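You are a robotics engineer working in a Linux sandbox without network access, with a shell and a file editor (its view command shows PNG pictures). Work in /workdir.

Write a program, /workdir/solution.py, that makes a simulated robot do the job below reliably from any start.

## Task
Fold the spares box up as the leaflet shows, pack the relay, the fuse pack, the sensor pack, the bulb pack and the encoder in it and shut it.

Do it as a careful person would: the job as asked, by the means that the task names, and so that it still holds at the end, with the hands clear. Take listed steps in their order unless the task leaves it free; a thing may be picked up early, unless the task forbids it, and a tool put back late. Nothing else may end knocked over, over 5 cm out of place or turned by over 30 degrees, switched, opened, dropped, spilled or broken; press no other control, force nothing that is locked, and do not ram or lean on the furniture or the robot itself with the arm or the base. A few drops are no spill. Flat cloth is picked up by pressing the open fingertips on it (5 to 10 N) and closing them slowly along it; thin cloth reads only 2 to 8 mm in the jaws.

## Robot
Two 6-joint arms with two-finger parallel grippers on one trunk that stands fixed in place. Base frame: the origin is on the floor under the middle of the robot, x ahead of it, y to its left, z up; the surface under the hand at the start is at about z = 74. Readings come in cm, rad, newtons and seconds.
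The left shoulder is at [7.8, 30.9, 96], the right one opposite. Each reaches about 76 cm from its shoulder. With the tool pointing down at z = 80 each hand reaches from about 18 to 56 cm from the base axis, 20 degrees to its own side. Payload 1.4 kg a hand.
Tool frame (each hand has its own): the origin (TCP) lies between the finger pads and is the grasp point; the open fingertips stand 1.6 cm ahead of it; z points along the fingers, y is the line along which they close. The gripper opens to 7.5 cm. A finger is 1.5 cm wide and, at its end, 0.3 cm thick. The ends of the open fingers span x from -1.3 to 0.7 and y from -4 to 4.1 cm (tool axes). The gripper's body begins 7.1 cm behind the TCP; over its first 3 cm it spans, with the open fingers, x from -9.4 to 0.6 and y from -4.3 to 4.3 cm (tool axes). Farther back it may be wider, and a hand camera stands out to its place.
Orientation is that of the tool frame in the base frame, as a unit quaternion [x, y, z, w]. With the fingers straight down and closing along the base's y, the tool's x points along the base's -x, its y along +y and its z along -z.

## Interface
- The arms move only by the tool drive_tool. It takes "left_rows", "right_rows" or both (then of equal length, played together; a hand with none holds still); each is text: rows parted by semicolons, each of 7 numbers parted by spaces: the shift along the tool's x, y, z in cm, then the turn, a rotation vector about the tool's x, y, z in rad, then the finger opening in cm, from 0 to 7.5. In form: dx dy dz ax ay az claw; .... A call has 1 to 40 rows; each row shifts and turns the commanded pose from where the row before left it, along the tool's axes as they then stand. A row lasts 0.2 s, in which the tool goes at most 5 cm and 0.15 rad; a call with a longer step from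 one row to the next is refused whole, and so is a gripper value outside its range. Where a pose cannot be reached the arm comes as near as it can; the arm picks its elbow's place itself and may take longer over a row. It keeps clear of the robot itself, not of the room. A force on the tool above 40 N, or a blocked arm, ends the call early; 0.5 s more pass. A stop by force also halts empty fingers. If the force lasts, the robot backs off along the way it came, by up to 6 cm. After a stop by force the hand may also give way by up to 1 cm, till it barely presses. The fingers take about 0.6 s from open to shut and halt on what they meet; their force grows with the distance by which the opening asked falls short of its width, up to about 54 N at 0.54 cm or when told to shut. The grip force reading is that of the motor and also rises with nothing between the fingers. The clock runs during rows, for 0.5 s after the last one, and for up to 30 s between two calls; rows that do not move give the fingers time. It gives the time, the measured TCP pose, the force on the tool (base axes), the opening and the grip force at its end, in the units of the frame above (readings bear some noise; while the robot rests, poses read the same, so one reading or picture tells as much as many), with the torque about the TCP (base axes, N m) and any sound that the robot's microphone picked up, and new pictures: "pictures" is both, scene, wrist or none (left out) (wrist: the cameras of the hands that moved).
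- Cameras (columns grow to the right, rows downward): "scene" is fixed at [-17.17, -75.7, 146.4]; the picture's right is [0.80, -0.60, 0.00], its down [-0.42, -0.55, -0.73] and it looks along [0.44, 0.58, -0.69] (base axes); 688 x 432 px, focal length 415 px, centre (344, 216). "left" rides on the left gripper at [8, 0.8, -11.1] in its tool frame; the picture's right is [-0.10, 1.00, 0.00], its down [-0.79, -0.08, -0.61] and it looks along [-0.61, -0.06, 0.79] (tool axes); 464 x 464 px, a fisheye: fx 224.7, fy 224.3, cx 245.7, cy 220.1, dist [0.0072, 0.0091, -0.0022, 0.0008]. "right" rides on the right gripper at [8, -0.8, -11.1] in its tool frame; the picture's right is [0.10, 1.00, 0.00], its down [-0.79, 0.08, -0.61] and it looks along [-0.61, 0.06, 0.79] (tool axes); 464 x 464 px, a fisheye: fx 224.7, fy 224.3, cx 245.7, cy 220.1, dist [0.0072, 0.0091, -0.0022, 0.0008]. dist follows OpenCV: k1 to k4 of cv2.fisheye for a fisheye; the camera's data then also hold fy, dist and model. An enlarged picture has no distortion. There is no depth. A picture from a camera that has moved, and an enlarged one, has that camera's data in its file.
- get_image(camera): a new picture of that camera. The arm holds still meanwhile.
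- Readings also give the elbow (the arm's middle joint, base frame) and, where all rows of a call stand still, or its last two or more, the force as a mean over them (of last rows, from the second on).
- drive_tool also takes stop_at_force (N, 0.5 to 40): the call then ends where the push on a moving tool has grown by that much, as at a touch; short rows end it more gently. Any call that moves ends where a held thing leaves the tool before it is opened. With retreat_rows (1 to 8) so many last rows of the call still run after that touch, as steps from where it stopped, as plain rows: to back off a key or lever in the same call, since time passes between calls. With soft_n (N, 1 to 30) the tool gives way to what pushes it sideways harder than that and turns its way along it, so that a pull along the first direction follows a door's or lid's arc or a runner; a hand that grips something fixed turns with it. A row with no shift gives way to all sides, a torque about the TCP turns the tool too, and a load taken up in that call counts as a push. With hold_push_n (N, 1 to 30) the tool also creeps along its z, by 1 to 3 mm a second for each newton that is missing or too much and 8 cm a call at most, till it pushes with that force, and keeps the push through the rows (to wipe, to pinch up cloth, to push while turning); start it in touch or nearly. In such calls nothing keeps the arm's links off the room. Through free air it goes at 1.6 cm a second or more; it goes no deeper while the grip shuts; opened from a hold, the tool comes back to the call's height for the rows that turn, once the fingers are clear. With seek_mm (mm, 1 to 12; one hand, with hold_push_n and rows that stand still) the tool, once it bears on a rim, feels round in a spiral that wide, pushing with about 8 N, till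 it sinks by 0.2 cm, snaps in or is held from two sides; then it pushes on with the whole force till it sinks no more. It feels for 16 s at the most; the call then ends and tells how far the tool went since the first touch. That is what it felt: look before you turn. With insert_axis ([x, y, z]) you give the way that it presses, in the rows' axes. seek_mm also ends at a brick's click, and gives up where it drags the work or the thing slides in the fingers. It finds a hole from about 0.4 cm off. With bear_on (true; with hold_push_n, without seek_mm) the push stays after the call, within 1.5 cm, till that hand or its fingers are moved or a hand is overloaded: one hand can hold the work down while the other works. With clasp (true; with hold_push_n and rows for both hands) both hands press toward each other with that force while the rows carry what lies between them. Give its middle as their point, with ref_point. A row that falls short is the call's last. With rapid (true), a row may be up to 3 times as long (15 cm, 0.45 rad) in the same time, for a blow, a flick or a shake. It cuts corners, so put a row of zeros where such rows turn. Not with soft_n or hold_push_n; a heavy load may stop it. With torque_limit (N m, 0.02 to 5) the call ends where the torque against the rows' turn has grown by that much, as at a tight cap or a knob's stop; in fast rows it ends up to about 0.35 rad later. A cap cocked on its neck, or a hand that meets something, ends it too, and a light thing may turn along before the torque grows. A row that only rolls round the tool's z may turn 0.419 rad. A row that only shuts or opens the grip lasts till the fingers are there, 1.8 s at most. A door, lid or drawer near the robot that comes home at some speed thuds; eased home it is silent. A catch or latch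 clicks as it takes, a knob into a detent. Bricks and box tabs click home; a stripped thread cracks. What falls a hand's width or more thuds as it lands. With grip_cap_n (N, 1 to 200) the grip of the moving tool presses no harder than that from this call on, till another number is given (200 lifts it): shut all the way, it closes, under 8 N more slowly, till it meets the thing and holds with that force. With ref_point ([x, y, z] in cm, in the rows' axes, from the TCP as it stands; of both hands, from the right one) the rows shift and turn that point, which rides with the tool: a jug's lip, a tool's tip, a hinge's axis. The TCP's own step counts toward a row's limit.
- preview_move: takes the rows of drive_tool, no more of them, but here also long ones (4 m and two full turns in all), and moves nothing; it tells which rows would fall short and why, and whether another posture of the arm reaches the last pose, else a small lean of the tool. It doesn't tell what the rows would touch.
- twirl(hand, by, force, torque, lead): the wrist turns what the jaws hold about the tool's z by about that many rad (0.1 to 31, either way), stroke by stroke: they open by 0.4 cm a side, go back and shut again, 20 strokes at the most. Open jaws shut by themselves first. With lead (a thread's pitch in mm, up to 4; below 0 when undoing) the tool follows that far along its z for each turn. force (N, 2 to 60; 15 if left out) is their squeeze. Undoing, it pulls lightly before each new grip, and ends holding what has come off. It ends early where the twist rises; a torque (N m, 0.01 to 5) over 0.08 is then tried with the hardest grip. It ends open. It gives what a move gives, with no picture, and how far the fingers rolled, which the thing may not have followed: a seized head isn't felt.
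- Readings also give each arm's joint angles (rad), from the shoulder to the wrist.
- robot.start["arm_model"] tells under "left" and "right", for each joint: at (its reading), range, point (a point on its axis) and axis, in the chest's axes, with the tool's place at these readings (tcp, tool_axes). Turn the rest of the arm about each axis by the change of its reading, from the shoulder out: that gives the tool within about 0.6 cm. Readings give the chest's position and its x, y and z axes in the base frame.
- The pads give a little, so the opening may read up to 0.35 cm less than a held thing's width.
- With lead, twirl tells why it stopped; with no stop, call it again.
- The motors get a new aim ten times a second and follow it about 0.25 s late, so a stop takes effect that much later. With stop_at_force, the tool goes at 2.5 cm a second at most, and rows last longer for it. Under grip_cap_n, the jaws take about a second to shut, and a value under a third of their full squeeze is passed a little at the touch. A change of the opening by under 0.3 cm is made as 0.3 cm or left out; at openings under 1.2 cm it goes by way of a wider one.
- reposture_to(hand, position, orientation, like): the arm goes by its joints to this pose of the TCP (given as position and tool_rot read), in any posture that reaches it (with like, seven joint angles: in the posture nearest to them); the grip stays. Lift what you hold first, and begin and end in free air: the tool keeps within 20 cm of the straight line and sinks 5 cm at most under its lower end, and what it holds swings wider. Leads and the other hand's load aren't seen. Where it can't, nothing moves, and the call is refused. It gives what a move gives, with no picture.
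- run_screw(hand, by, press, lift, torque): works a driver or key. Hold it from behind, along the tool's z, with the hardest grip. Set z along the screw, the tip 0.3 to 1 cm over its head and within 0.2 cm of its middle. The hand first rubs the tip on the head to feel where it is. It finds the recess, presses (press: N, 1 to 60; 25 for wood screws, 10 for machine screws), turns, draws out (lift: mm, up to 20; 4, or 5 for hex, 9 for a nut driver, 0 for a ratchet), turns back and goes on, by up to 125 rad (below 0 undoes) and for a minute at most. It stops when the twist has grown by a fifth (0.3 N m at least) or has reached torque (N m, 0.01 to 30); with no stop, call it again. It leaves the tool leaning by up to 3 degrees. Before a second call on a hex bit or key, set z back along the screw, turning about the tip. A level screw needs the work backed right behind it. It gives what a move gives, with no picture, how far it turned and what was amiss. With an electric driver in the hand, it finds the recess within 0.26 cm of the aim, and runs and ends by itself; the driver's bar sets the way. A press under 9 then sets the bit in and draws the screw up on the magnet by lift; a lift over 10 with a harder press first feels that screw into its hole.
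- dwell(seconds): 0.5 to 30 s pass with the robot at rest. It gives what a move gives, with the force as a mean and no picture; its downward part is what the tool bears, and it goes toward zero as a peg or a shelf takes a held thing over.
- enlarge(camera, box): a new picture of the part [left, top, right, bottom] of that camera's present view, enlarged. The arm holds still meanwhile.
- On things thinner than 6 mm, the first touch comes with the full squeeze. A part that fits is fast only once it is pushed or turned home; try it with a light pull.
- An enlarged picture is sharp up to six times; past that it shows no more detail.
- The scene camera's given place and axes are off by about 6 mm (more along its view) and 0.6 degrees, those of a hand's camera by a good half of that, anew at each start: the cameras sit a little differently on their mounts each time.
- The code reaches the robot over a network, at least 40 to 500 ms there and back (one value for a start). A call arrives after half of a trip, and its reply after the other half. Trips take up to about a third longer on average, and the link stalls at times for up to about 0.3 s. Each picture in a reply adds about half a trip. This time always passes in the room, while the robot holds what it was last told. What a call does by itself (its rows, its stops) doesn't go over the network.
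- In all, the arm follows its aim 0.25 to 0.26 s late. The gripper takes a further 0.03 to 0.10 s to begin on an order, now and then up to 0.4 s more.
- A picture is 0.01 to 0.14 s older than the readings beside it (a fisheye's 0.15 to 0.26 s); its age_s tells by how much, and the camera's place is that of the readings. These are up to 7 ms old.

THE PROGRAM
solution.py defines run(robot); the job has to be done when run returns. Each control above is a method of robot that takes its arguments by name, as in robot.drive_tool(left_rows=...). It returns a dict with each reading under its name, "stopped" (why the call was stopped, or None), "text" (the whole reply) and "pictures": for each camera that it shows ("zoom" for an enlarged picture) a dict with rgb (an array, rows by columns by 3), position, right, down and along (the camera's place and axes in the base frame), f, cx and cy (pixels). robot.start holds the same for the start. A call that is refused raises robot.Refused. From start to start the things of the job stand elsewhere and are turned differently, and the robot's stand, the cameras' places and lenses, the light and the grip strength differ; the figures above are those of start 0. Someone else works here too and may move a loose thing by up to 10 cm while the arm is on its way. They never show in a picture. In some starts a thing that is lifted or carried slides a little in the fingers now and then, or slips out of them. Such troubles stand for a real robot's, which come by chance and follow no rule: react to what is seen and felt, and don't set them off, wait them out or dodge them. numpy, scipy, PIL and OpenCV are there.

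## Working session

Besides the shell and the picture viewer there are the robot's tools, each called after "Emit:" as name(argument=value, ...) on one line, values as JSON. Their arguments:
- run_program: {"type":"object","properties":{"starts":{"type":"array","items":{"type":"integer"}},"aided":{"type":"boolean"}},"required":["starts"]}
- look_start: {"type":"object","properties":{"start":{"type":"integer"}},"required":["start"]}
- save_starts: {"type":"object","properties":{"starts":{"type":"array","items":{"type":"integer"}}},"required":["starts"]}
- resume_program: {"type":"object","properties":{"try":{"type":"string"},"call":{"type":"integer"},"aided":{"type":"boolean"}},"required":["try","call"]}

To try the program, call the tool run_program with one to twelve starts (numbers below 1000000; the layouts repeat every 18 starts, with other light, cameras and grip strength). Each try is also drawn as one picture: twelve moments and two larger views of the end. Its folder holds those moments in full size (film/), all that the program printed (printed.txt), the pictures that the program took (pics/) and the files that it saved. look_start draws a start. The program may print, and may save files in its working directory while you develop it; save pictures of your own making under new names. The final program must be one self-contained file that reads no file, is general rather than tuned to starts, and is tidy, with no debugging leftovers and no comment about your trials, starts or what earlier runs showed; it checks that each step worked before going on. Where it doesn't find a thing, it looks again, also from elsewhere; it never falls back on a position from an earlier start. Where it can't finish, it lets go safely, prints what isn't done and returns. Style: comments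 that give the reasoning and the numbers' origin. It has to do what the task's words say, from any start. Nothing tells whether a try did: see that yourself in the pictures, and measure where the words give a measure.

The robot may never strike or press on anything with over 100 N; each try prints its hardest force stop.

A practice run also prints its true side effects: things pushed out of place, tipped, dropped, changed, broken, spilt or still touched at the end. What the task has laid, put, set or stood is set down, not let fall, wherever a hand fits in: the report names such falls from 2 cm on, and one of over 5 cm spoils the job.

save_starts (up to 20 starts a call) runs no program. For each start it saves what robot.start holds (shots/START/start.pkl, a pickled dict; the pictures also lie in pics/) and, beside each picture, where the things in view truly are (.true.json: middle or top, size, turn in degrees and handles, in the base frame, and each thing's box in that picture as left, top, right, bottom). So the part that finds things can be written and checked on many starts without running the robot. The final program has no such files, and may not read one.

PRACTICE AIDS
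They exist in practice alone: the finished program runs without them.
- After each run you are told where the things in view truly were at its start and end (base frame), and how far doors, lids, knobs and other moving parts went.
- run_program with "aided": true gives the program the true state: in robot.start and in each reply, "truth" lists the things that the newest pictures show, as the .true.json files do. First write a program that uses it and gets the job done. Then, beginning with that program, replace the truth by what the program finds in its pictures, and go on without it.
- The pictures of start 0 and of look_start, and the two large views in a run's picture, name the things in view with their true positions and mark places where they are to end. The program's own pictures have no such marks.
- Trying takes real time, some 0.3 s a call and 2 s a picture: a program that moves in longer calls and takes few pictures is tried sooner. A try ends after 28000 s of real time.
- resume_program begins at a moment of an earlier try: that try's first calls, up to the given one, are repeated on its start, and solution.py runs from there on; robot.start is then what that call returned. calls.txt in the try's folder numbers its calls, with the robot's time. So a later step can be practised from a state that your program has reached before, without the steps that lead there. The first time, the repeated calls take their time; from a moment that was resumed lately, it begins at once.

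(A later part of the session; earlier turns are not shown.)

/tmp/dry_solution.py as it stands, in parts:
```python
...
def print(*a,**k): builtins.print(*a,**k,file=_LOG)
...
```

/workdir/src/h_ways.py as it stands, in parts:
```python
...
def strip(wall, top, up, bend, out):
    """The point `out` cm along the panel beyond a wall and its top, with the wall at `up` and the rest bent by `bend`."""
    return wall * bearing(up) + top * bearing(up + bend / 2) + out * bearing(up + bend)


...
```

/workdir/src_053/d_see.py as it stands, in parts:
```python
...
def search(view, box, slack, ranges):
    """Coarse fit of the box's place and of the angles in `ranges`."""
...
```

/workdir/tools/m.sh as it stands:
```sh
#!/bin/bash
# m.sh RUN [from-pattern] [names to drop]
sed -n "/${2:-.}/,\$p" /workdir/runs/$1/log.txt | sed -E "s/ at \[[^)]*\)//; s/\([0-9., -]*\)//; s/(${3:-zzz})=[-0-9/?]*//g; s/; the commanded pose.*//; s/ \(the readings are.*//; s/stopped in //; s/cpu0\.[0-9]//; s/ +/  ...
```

```bash
cd /workdir && cat > /tmp/t.py <<'EOF'
import re,glob
rows=[]
for f in sorted(glob.glob('/workdir/runs/04[5-9]_start*/log.txt')+glob.glob('/workdir/runs/05*_start*/log.txt')):
    s=open(f).read()
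    if '===== shutting' not in s: continue
    pre,post=s.split('===== shutting')
    L=post.split('\n')
    first=next((l for l in L if 'look[' in l and ' ok ' in l),'')
    g=lambda n,l=first:(re.search(n+r'=(-?\d+)/(-?\d+)',l) or [0,'-1','-1'])
    fails=[l.strip()[7:40] for l in L if 'FAILED' in l]
    last=[l for l in L if 'look[' in l][-1:] or ['']
    rows.append((int(g('flap')[2]),f.split('/')[-2],'est',g('flap')[1],'wings',g('Rwing')[2],g('Lwing')[2],'end lid',g(' lid',last[0])[2],'pushes',post.count('pushed'),fails))
for r in sorted(rows): print(*r)
EOF
python /tmp/t.py; grep -h -A8 "'Fold', 'flap'" runs/053_start*/log.txt | grep -o -E "flap=[0-9]+/[0-9]+" | tr '\n' ' '
```

```text
79 050_start12 est 78 wings 87 88 end lid 92 pushes 2 []
79 053_start14 est 79 wings 86 88 end lid 92 pushes 1 []
80 050_start17 est 81 wings 89 86 end lid 92 pushes 1 []
80 050_start3 est 80 wings 89 90 end lid 91 pushes 1 []
81 050_start16 est 82 wings 91 87 end lid 92 pushes 1 []
81 053_start11 est 80 wings 87 89 end lid 92 pushes 1 []
82 049_start0 est 83 wings 88 88 end lid 92 pushes 4 ["the lid's wings do not go in", "the lid's flap does not go in"]
82 049_start2 est 81 wings 86 90 end lid 91 pushes 2 []
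82 049_start9 est 82 wings 87 90 end lid 91 pushes 1 ["the lid's wings do not go in"]
82 050_start27 est 82 wings 87 90 end lid 91 pushes 1 []
82 053_start10 est 81 wings 89 89 end lid 91 pushes 4 ["the lid's flap does not go in"]
83 049_start4 est 85 wings 88 89 end lid 91 pushes 4 ["the lid's flap does not go in"]
83 050_start6 est 83 wings 90 88 end lid 92 pushes 1 []
83 053_start13 est 84 wings 90 90 end lid 91 pushes 1 []
84 053_start2 est 86 wings 88 91 end lid 91 pushes 1 []
84 053_start8 est 84 wings 85 88 end lid 91 pushes 1 []
85 049_start10 est 87 wings 88 90 end lid 91 pushes 1 []
85 049_start7 est 90 wings 88 90 end lid 91 pushes 1 []
85 050_start1 est 84 wings 87 89 end lid 91 pushes 2 []
85 053_start15 est 85 wings 88 90 end lid 91 pushes 2 ['the right hand was stopped at the', 'the lid does not stay shut', 'the lid does not go down']
85 053_start23 est 85 wings 88 87 end lid 91 pushes 3 ['the lid does not stay shut']
86 050_start23 est 89 wings 86 87 end lid 21 pushes 0 ["the lid's wings do not go in", "the lid's wings do not go in", 'the lid does not go down', "the lid's wings do not go in", "the lid's wings do not go in", "the lid's wings do not go in"]
86 053_start0 est 89 wings 87 90 end lid 91 pushes 1 []
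86 053_start7 est 89 wings 90 89 end lid 92 pushes 2 ['the lid does not stay shut', 'the lid does not go down', 'the lid does not go down']
86 053_start9 est 87 wings 84 89 end lid 91 pushes 4 ["the lid's flap does not go in"]
87 049_start8 est 87 wings 86 87 end lid 91 pushes 2 ['the lid does not stay shut']
88 048_start3 est 94 wings 84 89 end lid 91 pushes 0 ["the lid's flap does not go in", 'the lid does not stay shut', "the lid's flap does not go in"]
89 048_start4 est 90 wings 85 83 end lid 82 pushes 0 ["the lid's flap does not go in", "the box can't be made out", "the lid's flap does not go in", "the lid's flap does not go in", 'the lid does not stay shut', 'the lid does not stay shut']
flap=36/36 flap=87/86 flap=87/86 flap=85/77 flap=71/69 flap=87/86 flap=87/86 flap=87/86 flap=32/32 flap=83/82 flap=82/82 flap=83/82 flap=1/1 flap=2/1 flap=2/1 flap=2/1 flap=36/35 flap=82/81 flap=82/81 flap=82/81 flap=82/81 flap=35/35 flap=85/84 flap=85/84 flap=85/83 flap=35/35 flap=80/79 flap=80/79 flap=78/76 flap=66/63 flap=79/79 flap=79/79 flap=79/79 flap=39/38 flap=87/86 flap=87/86 flap=87/86 flap=86/86 flap=4/4 flap=35/35 flap=35/35 flap=86/85 flap=86/85 flap=86/85 flap=30/29 flap=86/85 flap=86/85 flap=86/85 flap=86/85 flap=37/36 flap=87/86 flap=86/86 flap=86/86 flap=36/35 flap=85/84 flap=85/84 flap=84/84 flap=33/32 flap=82/81 flap=82/81 flap=82/81 flap=65/65 flap=86/86 flap=86/86 
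```

```bash
cd /workdir && for s in 9 10; do echo "== $s"; tools/m.sh 053_start$s "shutting the lid" 'Rbe|Lbe|Rfe|Lfe|front|top|inner|Rtab|Ltab|Rwing|Lwing|Rside|Lside' | grep -v -E "taken|pressed|straighten|goal" | sed -n '/tilted/,$p' | sed 's/np.int64//; s/ ok d \[[^]]*\] [-0-9.]*//' | awk '/^ T\[/{sub(/^ T\[[0-9]* [0-9]*s\]/,"  T"); printf "%s\n",$0; next} {printf "%s%s", $0, (/^ (tilted|pushed|lowered)/?"":"\n")}' | cut -c1-150 | head -18; done
```

```text
== 9
 tilted: in [-17.18 0.15 7.72] out [-9.78 0.15 8.91] tilt 9.1 op 7.49 g0 F [4 3 2]  T flap=86 lid=69 
 pushed 4.4: in [-15.25 -0.2 7.2 ] out [-10.68 -0.2 7.99] tilt 9.8 op 4.64 g1 F [-6 -7 1]  T flap=82 lid=75 
 lowered: in [-15.36 -0.22 6.95] out [-11.07 -0.22 7.86] tilt 11.9 op 4.39 g3 F [-6 -8 8]  T flap=82 lid=75 
 pushed 3.7: in [-14.74 -0.04 7.83] out [-10.97 -0.05 8.4 ] tilt 8.6 op 3.82 g0 F [-5 -4 2]  T flap=84 lid=75 
 lowered: in [-15.01 -0.21 7.31] out [-11.44 -0.21 8.02] tilt 11.2 op 3.64 g3 F [-5 -6 8]  T flap=83 lid=76 
 pushed 3.0: in [-14.28 -0.08 8.17] out [-11.27 -0.09 8.59] tilt 8.1 op 3.04 g1 F [-6 -6 0]  T flap=81 lid=78 
 lowered: in [-14.59 -0.15 7.59] out [-11.53 -0.15 8.16] tilt 10.7 op 3.11 g3 F [-4 -4 10]  T flap=81 lid=79 
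 FAILED the lid's flap does not go in
 look[777 1791s] l back=48/90? lid=46/44 flap=90/85 cpu3.2
('Shut', 0, -42, 'right', -1, 30) ('Press', , 'left', 30, -16, -45) cost 5.6
 look[781 1802s] l back=48/90? lid=46/44 flap=90/85 
 holder at [-2.1 -7.67 4.45]
 look[786 1808s] r back=48/90? lid=45/44 flap=88/85 
 up: in [-14.17 -0.06 15.63] out [-7.34 0.03 12.66] tilt -23.8 op 7.45 g0 F [-8 -7 -2]
  T flap=85 lid=59 
 look[797 1824s] r back=85/90? lid=53/60 flap=89/85 
 look[801 1828s] r back=90/90? lid=68/73 flap=89/85 
 look[805 1833s] r back=91/90? lid=67/73 flap=88/85 
== 10
 tilted: in [-17.17 0.13 7.72] out [-9.79 0.11 8.9 ] tilt 9.1 op 7.48 g0 F [1 1 2]  T flap=82 lid=70 
 pushed 4.4: in [-15.06 0.27 7.35] out [-10.54 0.26 8.14] tilt 10.0 op 4.59 g3 F [-2 -2 1]  T flap=83 lid=75 
 lowered: in [-15.34 0.11 6.98] out [-11.01 0.12 7.9 ] tilt 12.1 op 4.43 g7 F [-4 -5 10]  T flap=83 lid=75 
 pushed 3.7: in [-14.66 0.31 7.77] out [-10.9 0.29 8.33] tilt 8.6 op 3.81 g1 F [-1 0 0]  T flap=85 lid=76 
 lowered: in [-14.91 0.24 7.36] out [-11.18 0.25 8.13] tilt 11.6 op 3.81 g11 F [-4 -4 11]  T flap=87 lid=76 
 pushed 3.0: in [-14.26 0.3 8.07] out [-11.16 0.29 8.5 ] tilt 8.0 op 3.13 g1 F [-3 -2 2]  T flap=86 lid=79 
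 lowered: in [-14.41 0.26 7.58] out [-11.37 0.27 8.18] tilt 11.1 op 3.10 g11 F [-4 -4 11]  T flap=86 lid=79 
 FAILED the lid's flap does not go in
 look[760 1736s] r back=46/48 lid=44/44 flap=86/82 cpu3.1
('Shut', 0, -34, 'right', -1, 0) ('Press', , 'left', 30, -32, -45) cost 5.5
 look[763 1748s] l back=47/48? lid=45/44 flap=89/82 
 holder at [ 3.18 -8.06 4.17]
 look[768 1754s] r back=48/48? lid=44/44 flap=86/82 
 up: in [-14.4 -0.36 16.12] out [-7.66 -0.35 12.81] tilt -26.1 op 7.51 g0 F [-6 -4 0]
  T flap=82 lid=59 
 look[780 1772s] r back=90/48? lid=52/61 flap=85/82 
 look[783 1776s] r back=90/48? lid=68/73 flap=85/82 
 look[787 1781s] r back=88/48? lid=71/74 flap=84/82 
```

```bash
cd /workdir && for s in 11 13; do echo "== $s"; sed -n '/===== packing/,/===== shutting/p' runs/053_start$s/log.txt | grep -v -E "look\[|SOUND|cpu|CK" | sed -E 's/np.int64//; s/ +/ /g' | cut -c1-170 | tail -32; done
```

```text
== 11
 put off by [-0.29 -0.19] at [33. -8.] 98 true (33.4, -7.7, 75.4, -82.0, 0, '')
carry fuse pack ('Carry', 'left', 0, 15, 3) [32.36 27.82] -> [37.7 -6.7]
 seen off by [ 0.16 -0.13] 0 at [32.2 28. ] 180 true (32.4, 27.5, 74.9, 179.0, 0, '')
 width 2.94 tip [ 0.21 -0.1 0.59]
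 put off by [0.35 0.12] at [37.8 -6.3] 96 true (38.3, -6.3, 75.2, 96.0, 0, '')
carry bulb pack ('Carry', 'left', 1, 47, 3) [68.68 7.62] -> [ 38.79 -14.09]
 seen off by [ 0.47 -0.23] 6 at [69.2 7.8] 52 true (68.8, 7.7, 75.0, -130.0, 0, '')
 width 5.43 tip [ 0.05 -0.26 0.61]
 put off by [ 0.71 -0.88] at [ 39.6 -13. ] 76 true (38.2, -13.3, 75.3, -100.0, 0, '')
carry encoder ('Carry', 'left', 0, 30, 3) [58.44 12.01] -> [ 33.92 -14.91]
 seen off by [ 0.54 -0.37] 0 at [59. 11.6] 0 true (59.1, 11.5, 75.2, -174.0, 0, '')
 width 3.67 tip [-0.01 0.03 0.41]
 FAILED the encoder has met something on its way down
 [656] STOP stopped in row 2 (left hand): the force on the tool changed by as much as was asked; the commanded pose now lies on the row's line, as far along as the tool g
carry encoder ('Carry', 'right', 0, 0, 3) [ 34.34 -16.49] -> [ 34.48 -15.6 ]
 seen off by [-0.17 -0.77] -0 at [ 35.1 -16.6] 96 true (35.0, -16.5, 76.4, 104.0, 40, '')
 FAILED a finger has landed on the encoder
carry encoder ('Carry', 'right', 0, -15, 3) [ 34.45 -16.58] -> [ 34.54 -15.74]
 seen off by [-0.01 0.05] -0 at [ 34.4 -16.6] 96 true (35.0, -16.4, 76.4, 104.0, 38, '')
 FAILED a finger has landed on the encoder
carry encoder ('Carry', 'right', 0, 0, 1.6) [ 33.6 -15.42] -> [ 33.95 -15.68]
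 seen off by [-0.55 -0.42] -0 at [ 34.1 -15.9] 96 true (34.2, -15.4, 76.3, 104.0, 34, '')
 FAILED a finger has landed on the encoder
carry encoder ('Carry', 'left', 0, 30, 1.6) [ 32.94 -16.35] -> [42.67 -6.72]
 seen off by [-0.69 0.22] -0 at [ 32.8 -17.1] 96 true (33.4, -16.4, 75.5, 102.0, 0, '')
 width 3.67 tip [-0.34 0.15 0.64]
 put off by [0.57 0.44] at [42. -6.4] 97 true (42.4, -5.9, 75.5, 133.0, 0, '')
carry relay ('Carry', 'left', 0, 30, 1.6) [34.99 18.71] -> [ 33.56 -16.9 ]
 seen off by [0.74 0.25] -0 at [35.2 19.5] 56 true (35.6, 18.9, 75.1, -123.0, 0, '')
 width 2.77 tip [-0. -0.22 0.44]
 put off by [0.05 0.22] at [ 33.1 -16.9] 94 true (33.5, -16.3, 75.4, 97.0, 0, '')
===== shutting the lid
== 13
carry sensor pack ('Carry', 'right', 0, 0, 1.6) [34.1 -6.46] -> [34.31 -7.5 ]
 seen off by [0.17 0.31] -8 at [34.4 -6.6] -88 true (34.9, -6.2, 75.4, 95.0, 0, '')
 width 2.96 tip [0.14 0.21 0.22]
 put off by [ 0.31 -0.36] at [33.9 -7.9] -82 true (34.6, -8.0, 75.4, -83.0, 0, '')
carry fuse pack ('Carry', 'right', 0, 15, 3) [ 52.41 -52.42] -> [39.17 -6.4 ]
 seen off by [ 0.27 -0.1 ] 2 at [ 52.3 -52.2] 138 true (52.6, -52.1, 74.9, 135.0, 0, '')
 width 2.96 tip [0.58 0.14 0.21]
 put off by [-0.95 -0.47] at [38.6 -5.4] -84 true (39.5, -6.0, 75.2, -84.0, 0, '')
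carry bulb pack ('Carry', 'right', 0, 47, 3) [66.22 -3.98] -> [44.14 -5.37]
 seen off by [-0.13 0.21] 4 at [66.1 -3.7] -12 true (67.1, -4.0, 75.0, 165.0, 0, '')
 width 3.29 tip [-0.08 -0.08 1.02]
 put off by [-2.45 -0.72] at [43. -2.9] -86 true (43.8, -3.9, 75.3, -86.0, 0, '')
 FAILED the bulb pack does not lie in the box
carry bulb pack ('Carry', 'right', 0, 0, 1.6) [42.98 -3.8 ] -> [ 39.72 -13.46]
 seen off by [ 1.13 -0.08] -82 at [43. -4.9] -168 true (43.8, -3.9, 75.3, -86.0, 0, '')
 FAILED the bulb pack has been moved
carry bulb pack ('Carry', 'left', 0, 15, 3) [43.29 -3.82] -> [43.9 -5.12]
 seen off by [0.32 0. ] -0 at [43.3 -4.1] -86 true (43.8, -3.9, 75.3, -86.0, 0, '')
 FAILED a finger has landed on the bulb pack
carry bulb pack ('Carry', 'left', 0, 15, 1.6) [43.07 -3.4 ] -> [43.52 -4.57]
 seen off by [ 0.47 -0.07] -0 at [43. -3.9] -86 true (43.6, -3.5, 75.3, -84.0, 0, '')
 width 3.33 tip [0.22 0.18 0.23]
 put off by [-0.44 1.16] at [42.5 -5.2] 10 true (43.7, -4.0, 75.3, -79.0, 0, '')
carry encoder ('Carry', 'left', 0, 30, 1.6) [60.82 7.87] -> [ 35.07 -14.4 ]
 seen off by [0.53 0.22] 0 at [61.4 8.1] 0 true (61.8, 8.0, 75.2, -76.0, 0, '')
 width 3.63 tip [0.3 0.08 0.24]
 put off by [0.59 0.38] at [ 34.8 -13.8] 99 true (35.3, -14.0, 75.5, -126.0, 0, '')
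carry relay ('Carry', 'left', 0, 30, 1.6) [38.03 15.11] -> [ 40.25 -13.57]
 seen off by [ 0.02 -0.1 ] 2 at [38. 15.] -4 true (38.6, 15.0, 75.1, 178.0, 0, '')
 width 2.77 tip [ 0.15 -0.29 0.46]
 put off by [-0.17 0.18] at [ 40. -13.9] 98 true (40.5, -13.5, 75.4, 99.0, 0, '')
===== shutting the lid
```

```bash
cd /workdir && wc -l src/*.py && cat build.sh && cat src/j_job.py
```

```text
   113 src/a_geom.py
   120 src/b_arm.py
   111 src/c_box.py
   241 src/d_see.py
   132 src/e_room.py
   248 src/f_hands.py
    83 src/g_survey.py
   294 src/h_ways.py
   208 src/i_plan.py
   736 src/j_job.py
    14 src/k_main.py
  2300 total
#!/bin/bash
cd /workdir; cat src/*.py "$@" > solution.py; python3 -c "import ast;ast.parse(open('solution.py').read())"


# ---------------------------------------------------------------------------------------------------- the job
# A crease that has been bent to some angle springs back to 55 % of what that angle exceeds 14 degrees by, or to 64 %
# if it was held there this long (s). So a wall has to go to about 150 degrees to stand upright by itself.
SETTING = 10
EARS = ["left back ear", "right back ear", "left front ear", "right front ear"]


class Job:
    def __init__(self, robot):
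        self.hands = Hands(robot)
        self.planner = Planner(self.hands)
        self.packed = {}                   # the items in the box, by name, with their poses in its frame
        self.tried = (None,)               # the key of the way that was chosen last

    @property
    def box(self):
        return self.hands.box

    def until(self, done, step, review, tries=6):
        """Repeats a step till it is done. When it fails, the hands draw back, `review` looks how things stand, and the
        way that failed counts as dearer from then on."""
        while not done():
            try:
                step()
            except Failed as failure:
                print("   FAILED", failure)  # dbg
                tries -= 1
                if not tries:
                    raise
                self.planner.spurned.append(self.tried)
                self.hands.withdraw()
                review()

    # ------------------------------------------------------------------------------------------------ looking
    def look(self, h, ranges={}, slack=1.5, rival=None, sure=True):
        """Corrects the box's place, and the angles of the named creases within their ranges, from the hand's picture;
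        or takes the angles of `rival`, if they fit better. Returns the view if the box's edges agree with the result
        and, if it has to be `sure`, with no other."""
        view = self.hands.picture(h)

        def fit(box, free, slack):
            box = search(view, box, slack, free)
            # Creases that were never touched are flat; the others, and the ears of a standing wall, may have given a little.
            touched = abs(box.angles) + np.isin(NAMES, EARS) * box.angles[PARENT] > 1
            fine, points, bad = refine(view, box, .1, np.where(np.isin(NAMES, ",".join(free).split(",")), 20, np.where(touched, 2, .01)))
            good = len(points[0]) if points else 0
            # Brown print on a leaflet passes for card by its colour, so the edges count too, each like 20 pixels.
            return view.agreement(box, True) + 20 * (good - 3 * bad), good - bad, fine, free

        for slack, least in ((slack, 25), (10, 50)):       # somebody may have moved the box by 10 cm
            fits = [fit(self.box, ranges, slack)] + ([fit(self.box.bent(rival), {}, slack)] if rival else [])
            _, support, box, free = max(fits, key=lambda result: result[0])
            if support > least:
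                if sure and not decided(view, box, free):
                    return None
                self.hands.box = box
                return view
        return None

    def inspect(self, ranges={}, rival=None, eye=(0, 2, 27)):
        """Looks at the box from a viewpoint near `eye`, and from others if that shows nothing for sure."""
        used, points = [], apply(self.box.base, [(x, y, 3) for x in (-11, 11) for y in (-11, 0, 14)])
        for names, ends in ranges.items():                 # the panels in question count most, wherever they may stand
            name = names.split(",")[-1]
            corners = np.insert(OUTLINE[NAMES.index(name)], 2, 0, 1)
            points = np.vstack([points] + [self.box.bent(dict.fromkeys(names.split(","), a)).point(name, corners) for a in ends])
        for sure in (True, True, False, False):
            h = self.hands.vantage(points, apply(self.box.base, eye), used)
            view = h and self.look(h, ranges, 3, rival, sure)
            if view:
                return self.notice(view)
            used += [self.hands.arm[h].camera(self.hands.joints(h))[:3, 3]] if h else []
            if not sure:
                ranges = {**{n: (40, 93) for n in SIDES if 40 < self.box[n] and self.box["front"] < 80}, **ranges}
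        raise Failed("the box can't be made out")

    def sight(self, views, item, reach=np.inf, least=1.3, anywhere=False):
        """Corrects the item's place if the views show it within `reach` of where it was. Only at first may it be among
        what the map takes for things that have to stay."""
        room, others = self.hands.room, [other.cloud() for other in self.hands.loose if other is not item]
        others += [apply(self.box.base, other.cloud()) for other in self.packed.values()]
        wanted = lambda p: (norm(p - item.T[:3, 3]) < reach and lookup(room.inland, p) > -1 and (anywhere or lookup(room.to_things, p) > 0)
                            and all(norm((p - cloud.mean(0))[:2]) > 2.5 for cloud in others))
        T = find_item(views, item.name, self.box, others, wanted, least)
        if T is not None:                  # of the headings that look alike, the one nearest to the old one is kept
            change = wrapped(2 * (heading(T) - heading(item.T))) / 2 * (item.name != "encoder")
            item.T = pose(turn(Z, heading(item.T) + change), T[:3, 3])
        return T is not None

    def notice(self, view):
        """Keeps track of loose items that happen to be in plain sight, since somebody may move them."""
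        for item in self.hands.loose:
            before = item.T
            if norm(before[:3, 3] - view.T[:3, 3]) < 45 and self.sight([view], item, 12, 1.45):
                if norm(item.T[:3, 3] - before[:3, 3]) < 2 or np.isfinite(self.box.hit(view.T[:3, 3], unit(item.T[None, :3, 3] - view.T[:3, 3]))).any():
                    item.T = before

    def seek(self, item, anywhere=False):
        """Looks for an item from over its last place, and then all over the table. Returns the views."""
        hands, last, views = self.hands, item.T[:3, 3], []
        places = GRID[10::36, 10::36].reshape(-1, 3)
        places = places[lookup(hands.room.inland, places) > 3]
        for place in [last, last, *places[np.argsort(norm(places - last))]]:
            h = hands.vantage(place + 7 * np.array([X, -X, Y, -Y]), place + 26 * Z, [view.T[:3, 3] for view in views])
            views += [hands.picture(h)] if h else []
            if h and self.sight(views[-1:], item, least=1.3 if anywhere or item.name == "encoder" else 1.1, anywhere=anywhere):
                return views
        # One that has fallen may stand on its edge and fit its outline poorly; then it is where most pictures put it.
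        if not anywhere and self.sight(views, item, least=1.05):
            return views
        raise Failed("the %s is not in sight" % item.name)

    def take_stock(self):
        hands = self.hands
        views = survey(hands)
        for name in SIZES:
            item = Item(name, pose(p=apply(self.box.base, -20 * Y)))
            if not self.sight(views, item, anywhere=True):
                views += self.seek(item, anywhere=True)
            hands.loose.append(item)
        hands.room = Room(views, self.box, hands.loose)

    # ------------------------------------------------------------------------------------------------ getting there
    def plan(self, ways, holders=list):
        """A way for the step and one to hold the box for it. If there is no good one as things lie, the box is first
        drawn to a better place, and items that are in the way are carried off."""
        hands, planner = self.hands, self.planner
        for draws in range(4):
            choices = ways(), holders()
            # The balls that wrap the hand are a little generous, so once the box has been moved a tight way will do.
            here = first_of(planner.choose(*choices, self.box.base[None], litter=hands.litter(), spare=spare) for spare in (.3, -.1)[:1 + draws])
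            # A way with upright hands, well inside their reach, costs about 3, and so does such a holder.
            safe = here and planner.footing(self.box.base) > planner.FOOTING
            if draws == 3 or safe and here.cost < 4.5 + 3 * bool(here.holder):
                break
            # The box won't get to a new place exactly, so that has to leave more room; more still if it has missed one.
            bases, effort, grip = planner.places()
            there = first_of(planner.choose(*choices, bases, effort, allowed=lambda place: not place or grip(place), spare=spare)
                             for spare in (1.2, .7)[bool(here or not draws):])
            if not there or safe and here.cost < there.cost + 1:
                break
            goal, drawer = bases[there.place], grip(there.place) if there.place else None
            print("  plan: here %s there %.1f" % (here and round(here.cost, 1), there.cost), there.way.key)  # dbg
            self.clear([(w, goal) for w in (there.way, there.holder, drawer) if w] + [(drawer, self.box.base)] * bool(drawer),
                       planner.sweep(goal) if drawer else NOTHING)
            if drawer:
                self.draw(drawer, goal)
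        if not here:
            raise Failed("the hands can't get to the box")
        self.tried = here.way.key
        print(here.way.key, here.holder and here.holder.key, "cost %.1f" % here.cost)  # dbg
        return here.way, here.holder

    def hover(self, way, base, claw=None, alone=False):
        """Takes the hand to the first pose of its way. Tells whether that was far."""
        hands, h = self.hands, way.hand
        goal, claw = hands.arm[h].solve(base @ way.poses[0]), way.openings[0] if claw is None else claw
        far = norm(goal - hands.joints(h))
        if far > .05 or abs(claw - hands.claw[h]) > .1:
            hands.travel(h, goal, claw, alone, **{} if hands.carrier else {"grip_cap_n": 200})
        return far > .45

    def approach(self, way, second=None):
        """Brings the hand over its work, and the other hand over the `second` way's, and makes sure by a look that
        the box is still where these ways fit."""
        hands, ways = self.hands, [way, second] if second else [way]
        for again in (False, True):
            if not second:
                hands.park(OTHER[way.hand])
            far = [self.hover(w, self.box.base, alone=w is second) for w in ways]
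            if again or not any(far):
                return
            before, view = self.box.base, self.look(way.hand) or second and self.look(second.hand)
            self.notice(view) if view else self.inspect()
            if any(np.isinf(self.planner.costs([w], self.box.base[None], 0)) or self.planner.gap(w, self.box.base, hands.litter()) < -.8 for w in ways):
                raise Failed("the box or an item has been moved")
            if view and norm(self.box.base[:3, 3] - before[:3, 3]) < 1.5:
                return

    def bear(self, h, T, point, force, aside=np.zeros(3)):
        """Sets the hand down on the card before it pushes: the aim for a push lies well to one side of the spot.
        Returns the force that it bears with."""
        # The force is reckoned from the motors, so friction and a fast ramp can take it to the robot's limit of 40 N.
        for share in (1, .8, .65):
            push = np.outer([0, 0, .3, 1], aside) - np.outer([2, 2, .6 * force, force], share * Z)
            if not self.hands.follow(h, [T] * 4, push=(push, point), step=1.2):
                return share * force
        raise Failed("the %s hand can't bear on the card" % h)

    def grasp(self, way):
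        """Comes down astride a wall and shuts on it."""
        self.hands.settle(way.hand, self.box.base @ way.poses[1])
        self.hands.follow(way.hand, self.box.base @ blend(way.poses[1], way.poses[2], [.3, .6, 1, 1]), [3.5, 2, 0, 0], still=2)
        if not .1 < self.hands.opening(way.hand) < (1.5 if way.name == "front" else .7):
            raise Failed("the %s is not between the fingers" % way.name)

    def let_go(self, way):
        hands, base = self.hands, self.box.base
        if isinstance(way, Hold):
            hands.follow(way.hand, base @ way.poses[[2, 2, 2]], [0, 0, 1.5], step=2.5)
        # On its way up, the arm stays a centimetre or two under its aim.
        hands.follow(way.hand, base @ [way.poses[1], raised(way.poses[0], 1)], way.openings[1::-1], step=3)

    def draw(self, way, goal):
        """Draws the box to `goal` by one of its walls, held 0.4 cm high so that the hand can't press it on the table."""
        hands, h, self.tried = self.hands, way.hand, way.key
        print("draw", way.key, goal[:2, 3], "%.0f" % heading(goal))  # dbg
        before = self.box.base
        self.approach(way)
        base = self.box.base
        if norm(base[:3, 3] - before[:3, 3]) > 2 or cdist(hands.litter()[:, :2], self.planner.sweep(goal)[len(FACE):, :2]).min(initial=9) < .3:
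            raise Failed("the box or an item has been moved")
        self.grasp(way)
        if not hands.follow(h, raised(blend(base, goal, np.linspace(0, 1, 7)) @ way.poses[2], .4), step=1.5):
            hands.settle(h, goal @ way.poses[2])
        hands.box = Box(hands.pose(h) @ inv(way.poses[2]), self.box.angles).flat()
        self.let_go(way)
        self.look(h, slack=3) or self.inspect()

    def both(self, ways, holders):
        """Plans a step for two hands, brings them to their places, and holds the box down with one of them."""
        hands = self.hands
        way, holder = self.plan(ways, holders)
        if holder is None:
            self.approach(way)
            return way, holder
        self.approach(holder, way)
        if isinstance(holder, Hold):
            self.grasp(holder)
            holder.force = self.bear(holder.hand, self.box.base @ holder.poses[2], TIP, holder.force)
        else:
            # On the narrow top of the front wall, a push toward the lid keeps the fingers from sliding off outward.
            high = holder.stands[0, 2] > 1
            hands.settle(holder.hand, self.box.base @ raised(holder.poses[1], 1), within=.15 if high else .4)
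            self.bear(holder.hand, self.box.base @ raised(holder.poses[1], -.2), holder.point, holder.force, 2.5 * high * self.box.base[:3, 1])
            print("     holder at", apply(inv(self.box.base) @ hands.pose(holder.hand), holder.point))  # dbg
        self.look(way.hand)
        return way, holder

    def shove(self, way, first, last, stride, most, tries=4):
        """Pushes along the way's path against a crease. The arm yields by about 1 cm for every 2 N, so it goes by
        strides, and after each the push is corrected, by `most` N at most, for what the fingertip is off. Returns the
< truncated lines 260-495 >
... # dbg
        before = item.T
        hands.park(OTHER[h])
        self.hover(way, before @ turned)
        if not self.sight([hands.picture(h)], item, 13, 1.1):
            self.seek(item)
            hands.park(OTHER[h])
        source = item.T @ turned
        print("   seen off by", (inv(before) @ item.T)[:2, 3], "%.0f" % heading(inv(before) @ item.T), hands.robot.item(item))  # dbg
        if np.isinf(self.planner.costs([way], source[None], -3)) or self.planner.gap(way, source, hands.litter(item), self.box) < -.5:
            raise Failed("the %s has been moved" % item.name)
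        if norm(hands.pose(h)[:3, 3] - (source @ way.poses[0])[:3, 3]) > 2.5:
            self.hover(way, source)
        hands.settle(h, source @ way.poses[1])
        hands.follow(h, source @ way.poses[2], push=(-Z, TIP), step=1.5)
        if apply(hands.pose(h), TIP)[2] > apply(source @ way.poses[2], TIP)[2] + 1:
            raise Failed("a finger has landed on the %s" % item.name)
        hands.play(h, hands.aim[h], 0, still=1, grip_cap_n=20)
        width = hands.opening(h)
        print("   width %.2f" % width, "tip", apply(inv(source) @ hands.pose(h), TIP))  # dbg
        hands.loose.remove(item)
        hands.carrier = h
        try:
            held = lambda: hands.opening(h) > 1.2
            if held():
                hands.follow(h, source @ way.poses[[1, 0]], step=2.5)
            if held():
                self.hover(way, goal, 0)
            if held() and boxed:
                slot = inv(self.box.base) @ goal
                self.look(h)
                goal = self.box.base @ slot
            if held():
                hands.settle(h, goal @ way.poses[1], within=.3)
                hands.follow(h, raised(goal @ way.poses[2], -.1), push=(-2 * Z, TIP), step=1.5)
            if not held():
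                raise Failed("the %s is not in the fingers" % item.name)
            if apply(hands.pose(h), TIP)[2] > apply(goal @ way.poses[2], TIP)[2] + 1.5:
                raise Failed("the %s has met something on its way down" % item.name)
            hands.play(h, hands.aim[h], hands.opening(h) + 1.1, still=2)
            hands.carrier = None
        finally:
            under = hands.pose(h) @ inv(way.poses[2])
            item.T = pose(turn(Z, heading(under)), [*under[:2, 3], TABLE])
            hands.loose.append(item)
        hands.follow(h, goal @ way.poses[[1, 0]], step=2.5)
        hands.play(h, hands.aim[h], OPEN, grip_cap_n=200)
        # In the box, a wall or another item may hide it; there it can only lie where the fingers have let it go.
        if not self.sight([hands.picture(h)], item, 4, 1.1) and not boxed:
            self.seek(item)
        print("   put off by", (inv(goal) @ item.T)[:2, 3], hands.robot.item(item))  # dbg

    def rake(self, item):
        hands = self.hands
        cloud = np.vstack([self.box.cloud(), hands.litter(item)])
        # It goes 9 cm, best toward x = 42, the middle of the hands' reach, and to where there is room round it.
        shifts = 9 * turn(Z, np.arange(0, 360, 20.0))[:, 0]
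        path = apply(item.T, shifts * np.array([.5, 1])[:, None, None])
        room = np.minimum(hands.room.gap(path), cKDTree(cloud).query(path)[0]) - item.size[0] / 2
        worth = np.minimum(room[1], 5) - abs(path[1, :, 0] - 42)
        ways = [way for k in np.argsort(-worth) if room[:, k].min() > 1
                for way in self.planner.ranked(combinations(Rake, hands.arm, item, shifts[k], **Rake.CHOICES), item.T, 2)[:40]]
        # The balls that wrap the hand are a little generous, so a tight way is better than none.
        way = next((way for least in (.6, 0, -.6) for way in ways if self.planner.gap(way, item.T, hands.litter(item), self.box) > least), None)
        if way is None:
            raise Failed("the %s is out of reach" % item.name)
        h, self.tried, before = way.hand, way.key, item.T
        print("rake", item.name, way.key, item.T[:2, 3])  # dbg
        hands.park(OTHER[h])
        self.hover(way, item.T)
        self.sight([hands.picture(h)], item, 13, 1.1)
        if norm(item.T[:3, 3] - before[:3, 3]) > 3:
            raise Failed("the %s has been moved" % item.name)
        before = item.T
        print("   ", hands.robot.item(item))  # dbg
        hands.settle(h, before @ raised(way.poses[1], 1.2))
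        self.bear(h, before @ way.poses[1], way.point, way.force)
        hands.follow(h, before @ blend(way.poses[1], way.poses[2], [.25, .5, .75, 1]), push=(-way.force * Z, way.point), step=1)
        hands.follow(h, before @ way.poses[2:], step=2)
        item.T = before @ pose(p=way.shift)
        self.sight([hands.picture(h)], item, 13, 1.1) or self.seek(item)
        print("   ", hands.robot.item(item))  # dbg
        if norm(item.T[:3, 3] - before[:3, 3]) < 2:
            raise Failed("the %s does not come along" % item.name)

    def clear(self, uses, ground):
        """Carries items off that lie on this ground, or in the way of the hands in these uses (way, place of the box)."""
        balls = [self.hands.arm[way.hand].balls(self.hands.arm[way.hand].solve(base @ way.poses), way.openings) for way, base in uses]
        centres = np.vstack([ground] + [c.reshape(-1, 3) for c, _ in balls])
        radii = np.concatenate([np.ones(len(ground))] + [np.tile(r, len(c)) for c, r in balls])
        zone = centres[centres[:, 2] - radii < TABLE + 4]
        todo = lambda: [item for item in self.hands.loose if (cdist(item.cloud(), centres) - radii).min() < 1]
        moving = []

        def once():
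            for item in todo():
                found = self.planner.transfer(item, *self.planner.spots(item, zone))
                if found:
                    moving.append(item)
                    return self.carry(item, *found)
            for item in todo():
                item.bother += 3
            raise Failed("the %s can't be got out of the way" % todo()[0].name)

        self.until(lambda: not todo() or len(moving) > 8, once, lambda: self.seek(moving[-1]) if moving else None, 3)

    def slots(self, item):
        """The free ones of six places in the box, as poses in its frame. Items lie lengthwise from its front to its
        back, clear of where the lid's flap (y below -6.2) and its wings come down."""
        poses = pose(turn(Z, [[90], [-90]]), [(x, y, CARD / 2) for x in (-5, 0, 5) for y in (item.size[0] / 2 - 5.7, 6.9 - item.size[0] / 2)]).reshape(-1, 4, 4)
        taken = np.vstack([other.cloud() for other in self.packed.values()] + [apply(inv(self.box.base), self.hands.litter(item))])
        return poses[[cdist(apply(T, item.points)[:, :2], taken[:, :2]).min(initial=9) > .8 for T in poses]]

    def inside(self, item):
        return (abs(apply(inv(self.box.base), item.cloud())[:, :2] - (0, .7)) < (9.3, 7.7)).all()

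    def stow(self, item):
        item.T = inv(self.box.base) @ item.T
        self.hands.loose.remove(item)
        self.packed[item.name] = item

    def pack(self):
        hands, planner, moving, lost = self.hands, self.planner, [], []

        def review():
            self.inspect()
            try:
                self.seek(moving[-1])
            except Failed:                 # it may have fallen behind another item, so those go first
                lost.append(moving[-1])

        def once():
            moving.append(hands.loose[0])
            if len(moving) > 25:
                raise Failed("the %s does not get into the box" % moving[-1].name)
            for item in sorted(hands.loose, key=lambda item: (lost.count(item), -item.size[0])):
                found = planner.transfer(item, self.box.base @ self.slots(item), boxed=True)
                if found:
                    moving[-1] = item
                    self.carry(item, *found, boxed=True)
                    if not self.inside(item):
                        raise Failed("the %s does not lie in the box" % item.name)
                    return self.stow(item)
                if self.inside(item):          # it has slipped into the box, to where no grip fits
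                    return self.stow(item)
            # No grip suits both an item and the box: the item goes by way of a place where one does, or is raked to one.
            item = moving[-1]
            found = planner.by_way(item, self.box.base @ self.slots(item))
            self.carry(item, *found) if found else self.rake(item)

        self.until(lambda: not hands.loose, once, review, 10)

    # ------------------------------------------------------------------------------------------------ the lid
    def edge(self):
        """Where the middle of the lid's front edge is, in the box's frame."""
        return apply(inv(self.box.base), self.box.point("lid", PIVOT[NAMES.index("flap")]))

    def raise_lid(self):
        """Leaves the lid's edge high enough for a finger to get under it, with the hand clear of the table."""
        hands, review = self.hands, lambda: self.inspect({"back": (0, 45)}, eye=(14, 10, 26))

        def once():
            way, holder = self.both(lambda: combinations(Raise, self.box, name=["flap", "right wing", "left wing"], station=[-2, 0, 2], **Astride.CHOICES),
                                    lambda: self.planner.grips(force=16.0, height=2.9, stations=(-4, -2)))
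            h, base = way.hand, self.box.base
            self.grasp(way)
            self.shove(way, 0, len(way.path) - 1, 12, 8)
            hands.wait(SETTING)
            hands.follow(h, base @ way.rest, step=1.5)
            self.let_go(holder)
            here = hands.pose(h)
            hands.follow(h, [here, here, here @ pose(p=-7 * Z)], [3, 5, 5], step=2)
            hands.box = self.box.bent({"back": 22})
            review()
            if self.edge()[2] < 4.8:
                raise Failed("the lid does not stay up")

        self.until(lambda: self.edge()[2] >= 4.8, once, review)

    def shutting(self):
        """The ways to shut the lid, and to hold the box for that by the top of its front wall."""
        ways = lambda: combinations(Shut, self.box, station=[-2.5, 0, 2.5], tilt=[-42, -34, -26], **Astride.CHOICES)
        return ways, lambda: self.pins([(x, -7.82, 4.85) for x in (-2.5, 0, 2.5)], 10) if ways()[0].shared else []

    def tuck(self, way):
        """Once it bears on the front wall, the flap won't slide. So the inner finger pushes it in while it hangs free,
        and the outer one then lowers the lid; if that sinks past its landing, the flap is behind the wall."""
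        hands, h, base = self.hands, way.hand, self.box.base
        for opening in (4.4, 3.7, 3):
            openings = np.linspace(hands.claw[h], opening, 3)
            hands.follow(h, base @ [way.tuck(way.NEAR + up, claw) for up, claw in enumerate(openings)], openings, step=1, still=2, grip_cap_n=12)
            self.tell(way, "pushed %.1f" % opening)  # dbg
            hands.follow(h, base @ way.tuck(way.LANDS + 6, opening), opening, (-3 * Z, way.finger(opening, 1)), step=1, still=2)
            self.tell(way, "lowered")  # dbg
            if apply(inv(base) @ hands.pose(h), way.finger(hands.opening(h), 1))[2] < way.tips[np.searchsorted(way.angles, way.LANDS), 2] - .05:
                break
        else:
            raise Failed("the lid's flap does not go in")
        opening = max(hands.opening(h) + 1.2, 5.6)
        hands.follow(h, base @ way.tuck(way.LANDS + 3, opening), opening, (-3 * Z, way.finger(opening, 1)), step=1)
        # The lid is pressed home, and forward, since the push on its flap has leant the back wall out.
        for lid, down, forward in ((84, 2, 0), (90, 2, 0), (90, 7, 2), (90, 12, 3)):
            hands.follow(h, base @ way.path[np.searchsorted(way.angles, lid)], OPEN, (-down * Z - forward * base[:3, 1], way.finger(OPEN, 1)), step=1, still=1)
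            self.tell(way, "pressed %d" % down)  # dbg
        hands.wait(SETTING)
        hands.follow(h, base @ [raised(way.path[-1], up) for up in (0, 2, 8)], step=1.5, grip_cap_n=200)

    def shut(self):
        hands, shut = self.hands, lambda: self.edge()[1] < -6 and self.edge()[2] < 5.9
        review, strays = lambda: self.inspect({"back": (10, 92), "lid": (0, 92)}, {"back": 90, "lid": 90}, (15, -6, 24)), []

        def once():
            while strays:
                self.straighten(strays.pop())
            way, holder = self.both(*self.shutting())
            h, (alone, near) = way.hand, np.searchsorted(way.angles, [way.ALONE, way.NEAR])
            if holder:
                self.get_under(way)
                self.push_up(way, 0, way.bent)
                if self.shove(way, way.bent, alone, 12, 4, tries=0) < way.ALONE - 5:
                    strays[:] = SIDES + ["right wing", "left wing"]
                    raise Failed("the lid's wings do not go in")
                hands.box = self.box.bent({"back": 90, "lid": way.ALONE, EARS[0]: 90, EARS[1]: 90})
                self.let_go(holder)
                hands.follow(holder.hand, self.box.base @ holder.poses[0] @ pose(p=-6 * Z), step=3)
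                hands.travel(holder.hand, PARKED[holder.hand], alone=True)
                self.look(h, {"lid": (35, 65)}, 2)
            else:
                hands.settle(h, self.box.base @ way.path[0])
            self.shove(way, alone if holder else 0, near, 6, 3, tries=1)
            hands.box = self.box.bent({"back": 90, "lid": way.NEAR})
            for _ in range(2):
                self.look(h, {"lid": (40, 90)}, 1)
                if self.box["back,lid"] < 90 + way.NEAR - 12:
                    raise Failed("the lid does not go down")
                hands.settle(h, self.box.base @ way.tuck(way.NEAR, OPEN), within=.2)
            self.tell(way, "tilted")  # dbg
            self.tuck(way)
            hands.box = self.box.bent({"back": 90, "lid": 90})
            review()
            if not shut():
                raise Failed("the lid does not stay shut")

        self.until(shut, once, review)

    def steps(self):
        """The leaflet's steps in their order, with the packing before the last."""
        return [("finding the blank and the items", self.take_stock),
                ("folding the sides up", lambda: self.fold(dict.fromkeys(SIDES, (80, 149)))),
                ("turning the ears in", self.fold_ears),
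                ("raising the front wall and locking it over the ears", self.close_front),
                # Under 85 degrees a wing catches on its side's top. The flap is left lower, to rub on the front wall and hold the lid.
                ("folding the lid's wings and flap up", lambda: self.fold({"right wing": (87, 155), "left wing": (87, 155), "flap": (78, 147)})),
                ("raising the lid", self.raise_lid),
                # With the box already where the lid can be shut, it need not be drawn about full.
                ("packing the items", lambda: (self.plan(*self.shutting()), self.pack())),
                ("shutting the lid", self.shut)]
```

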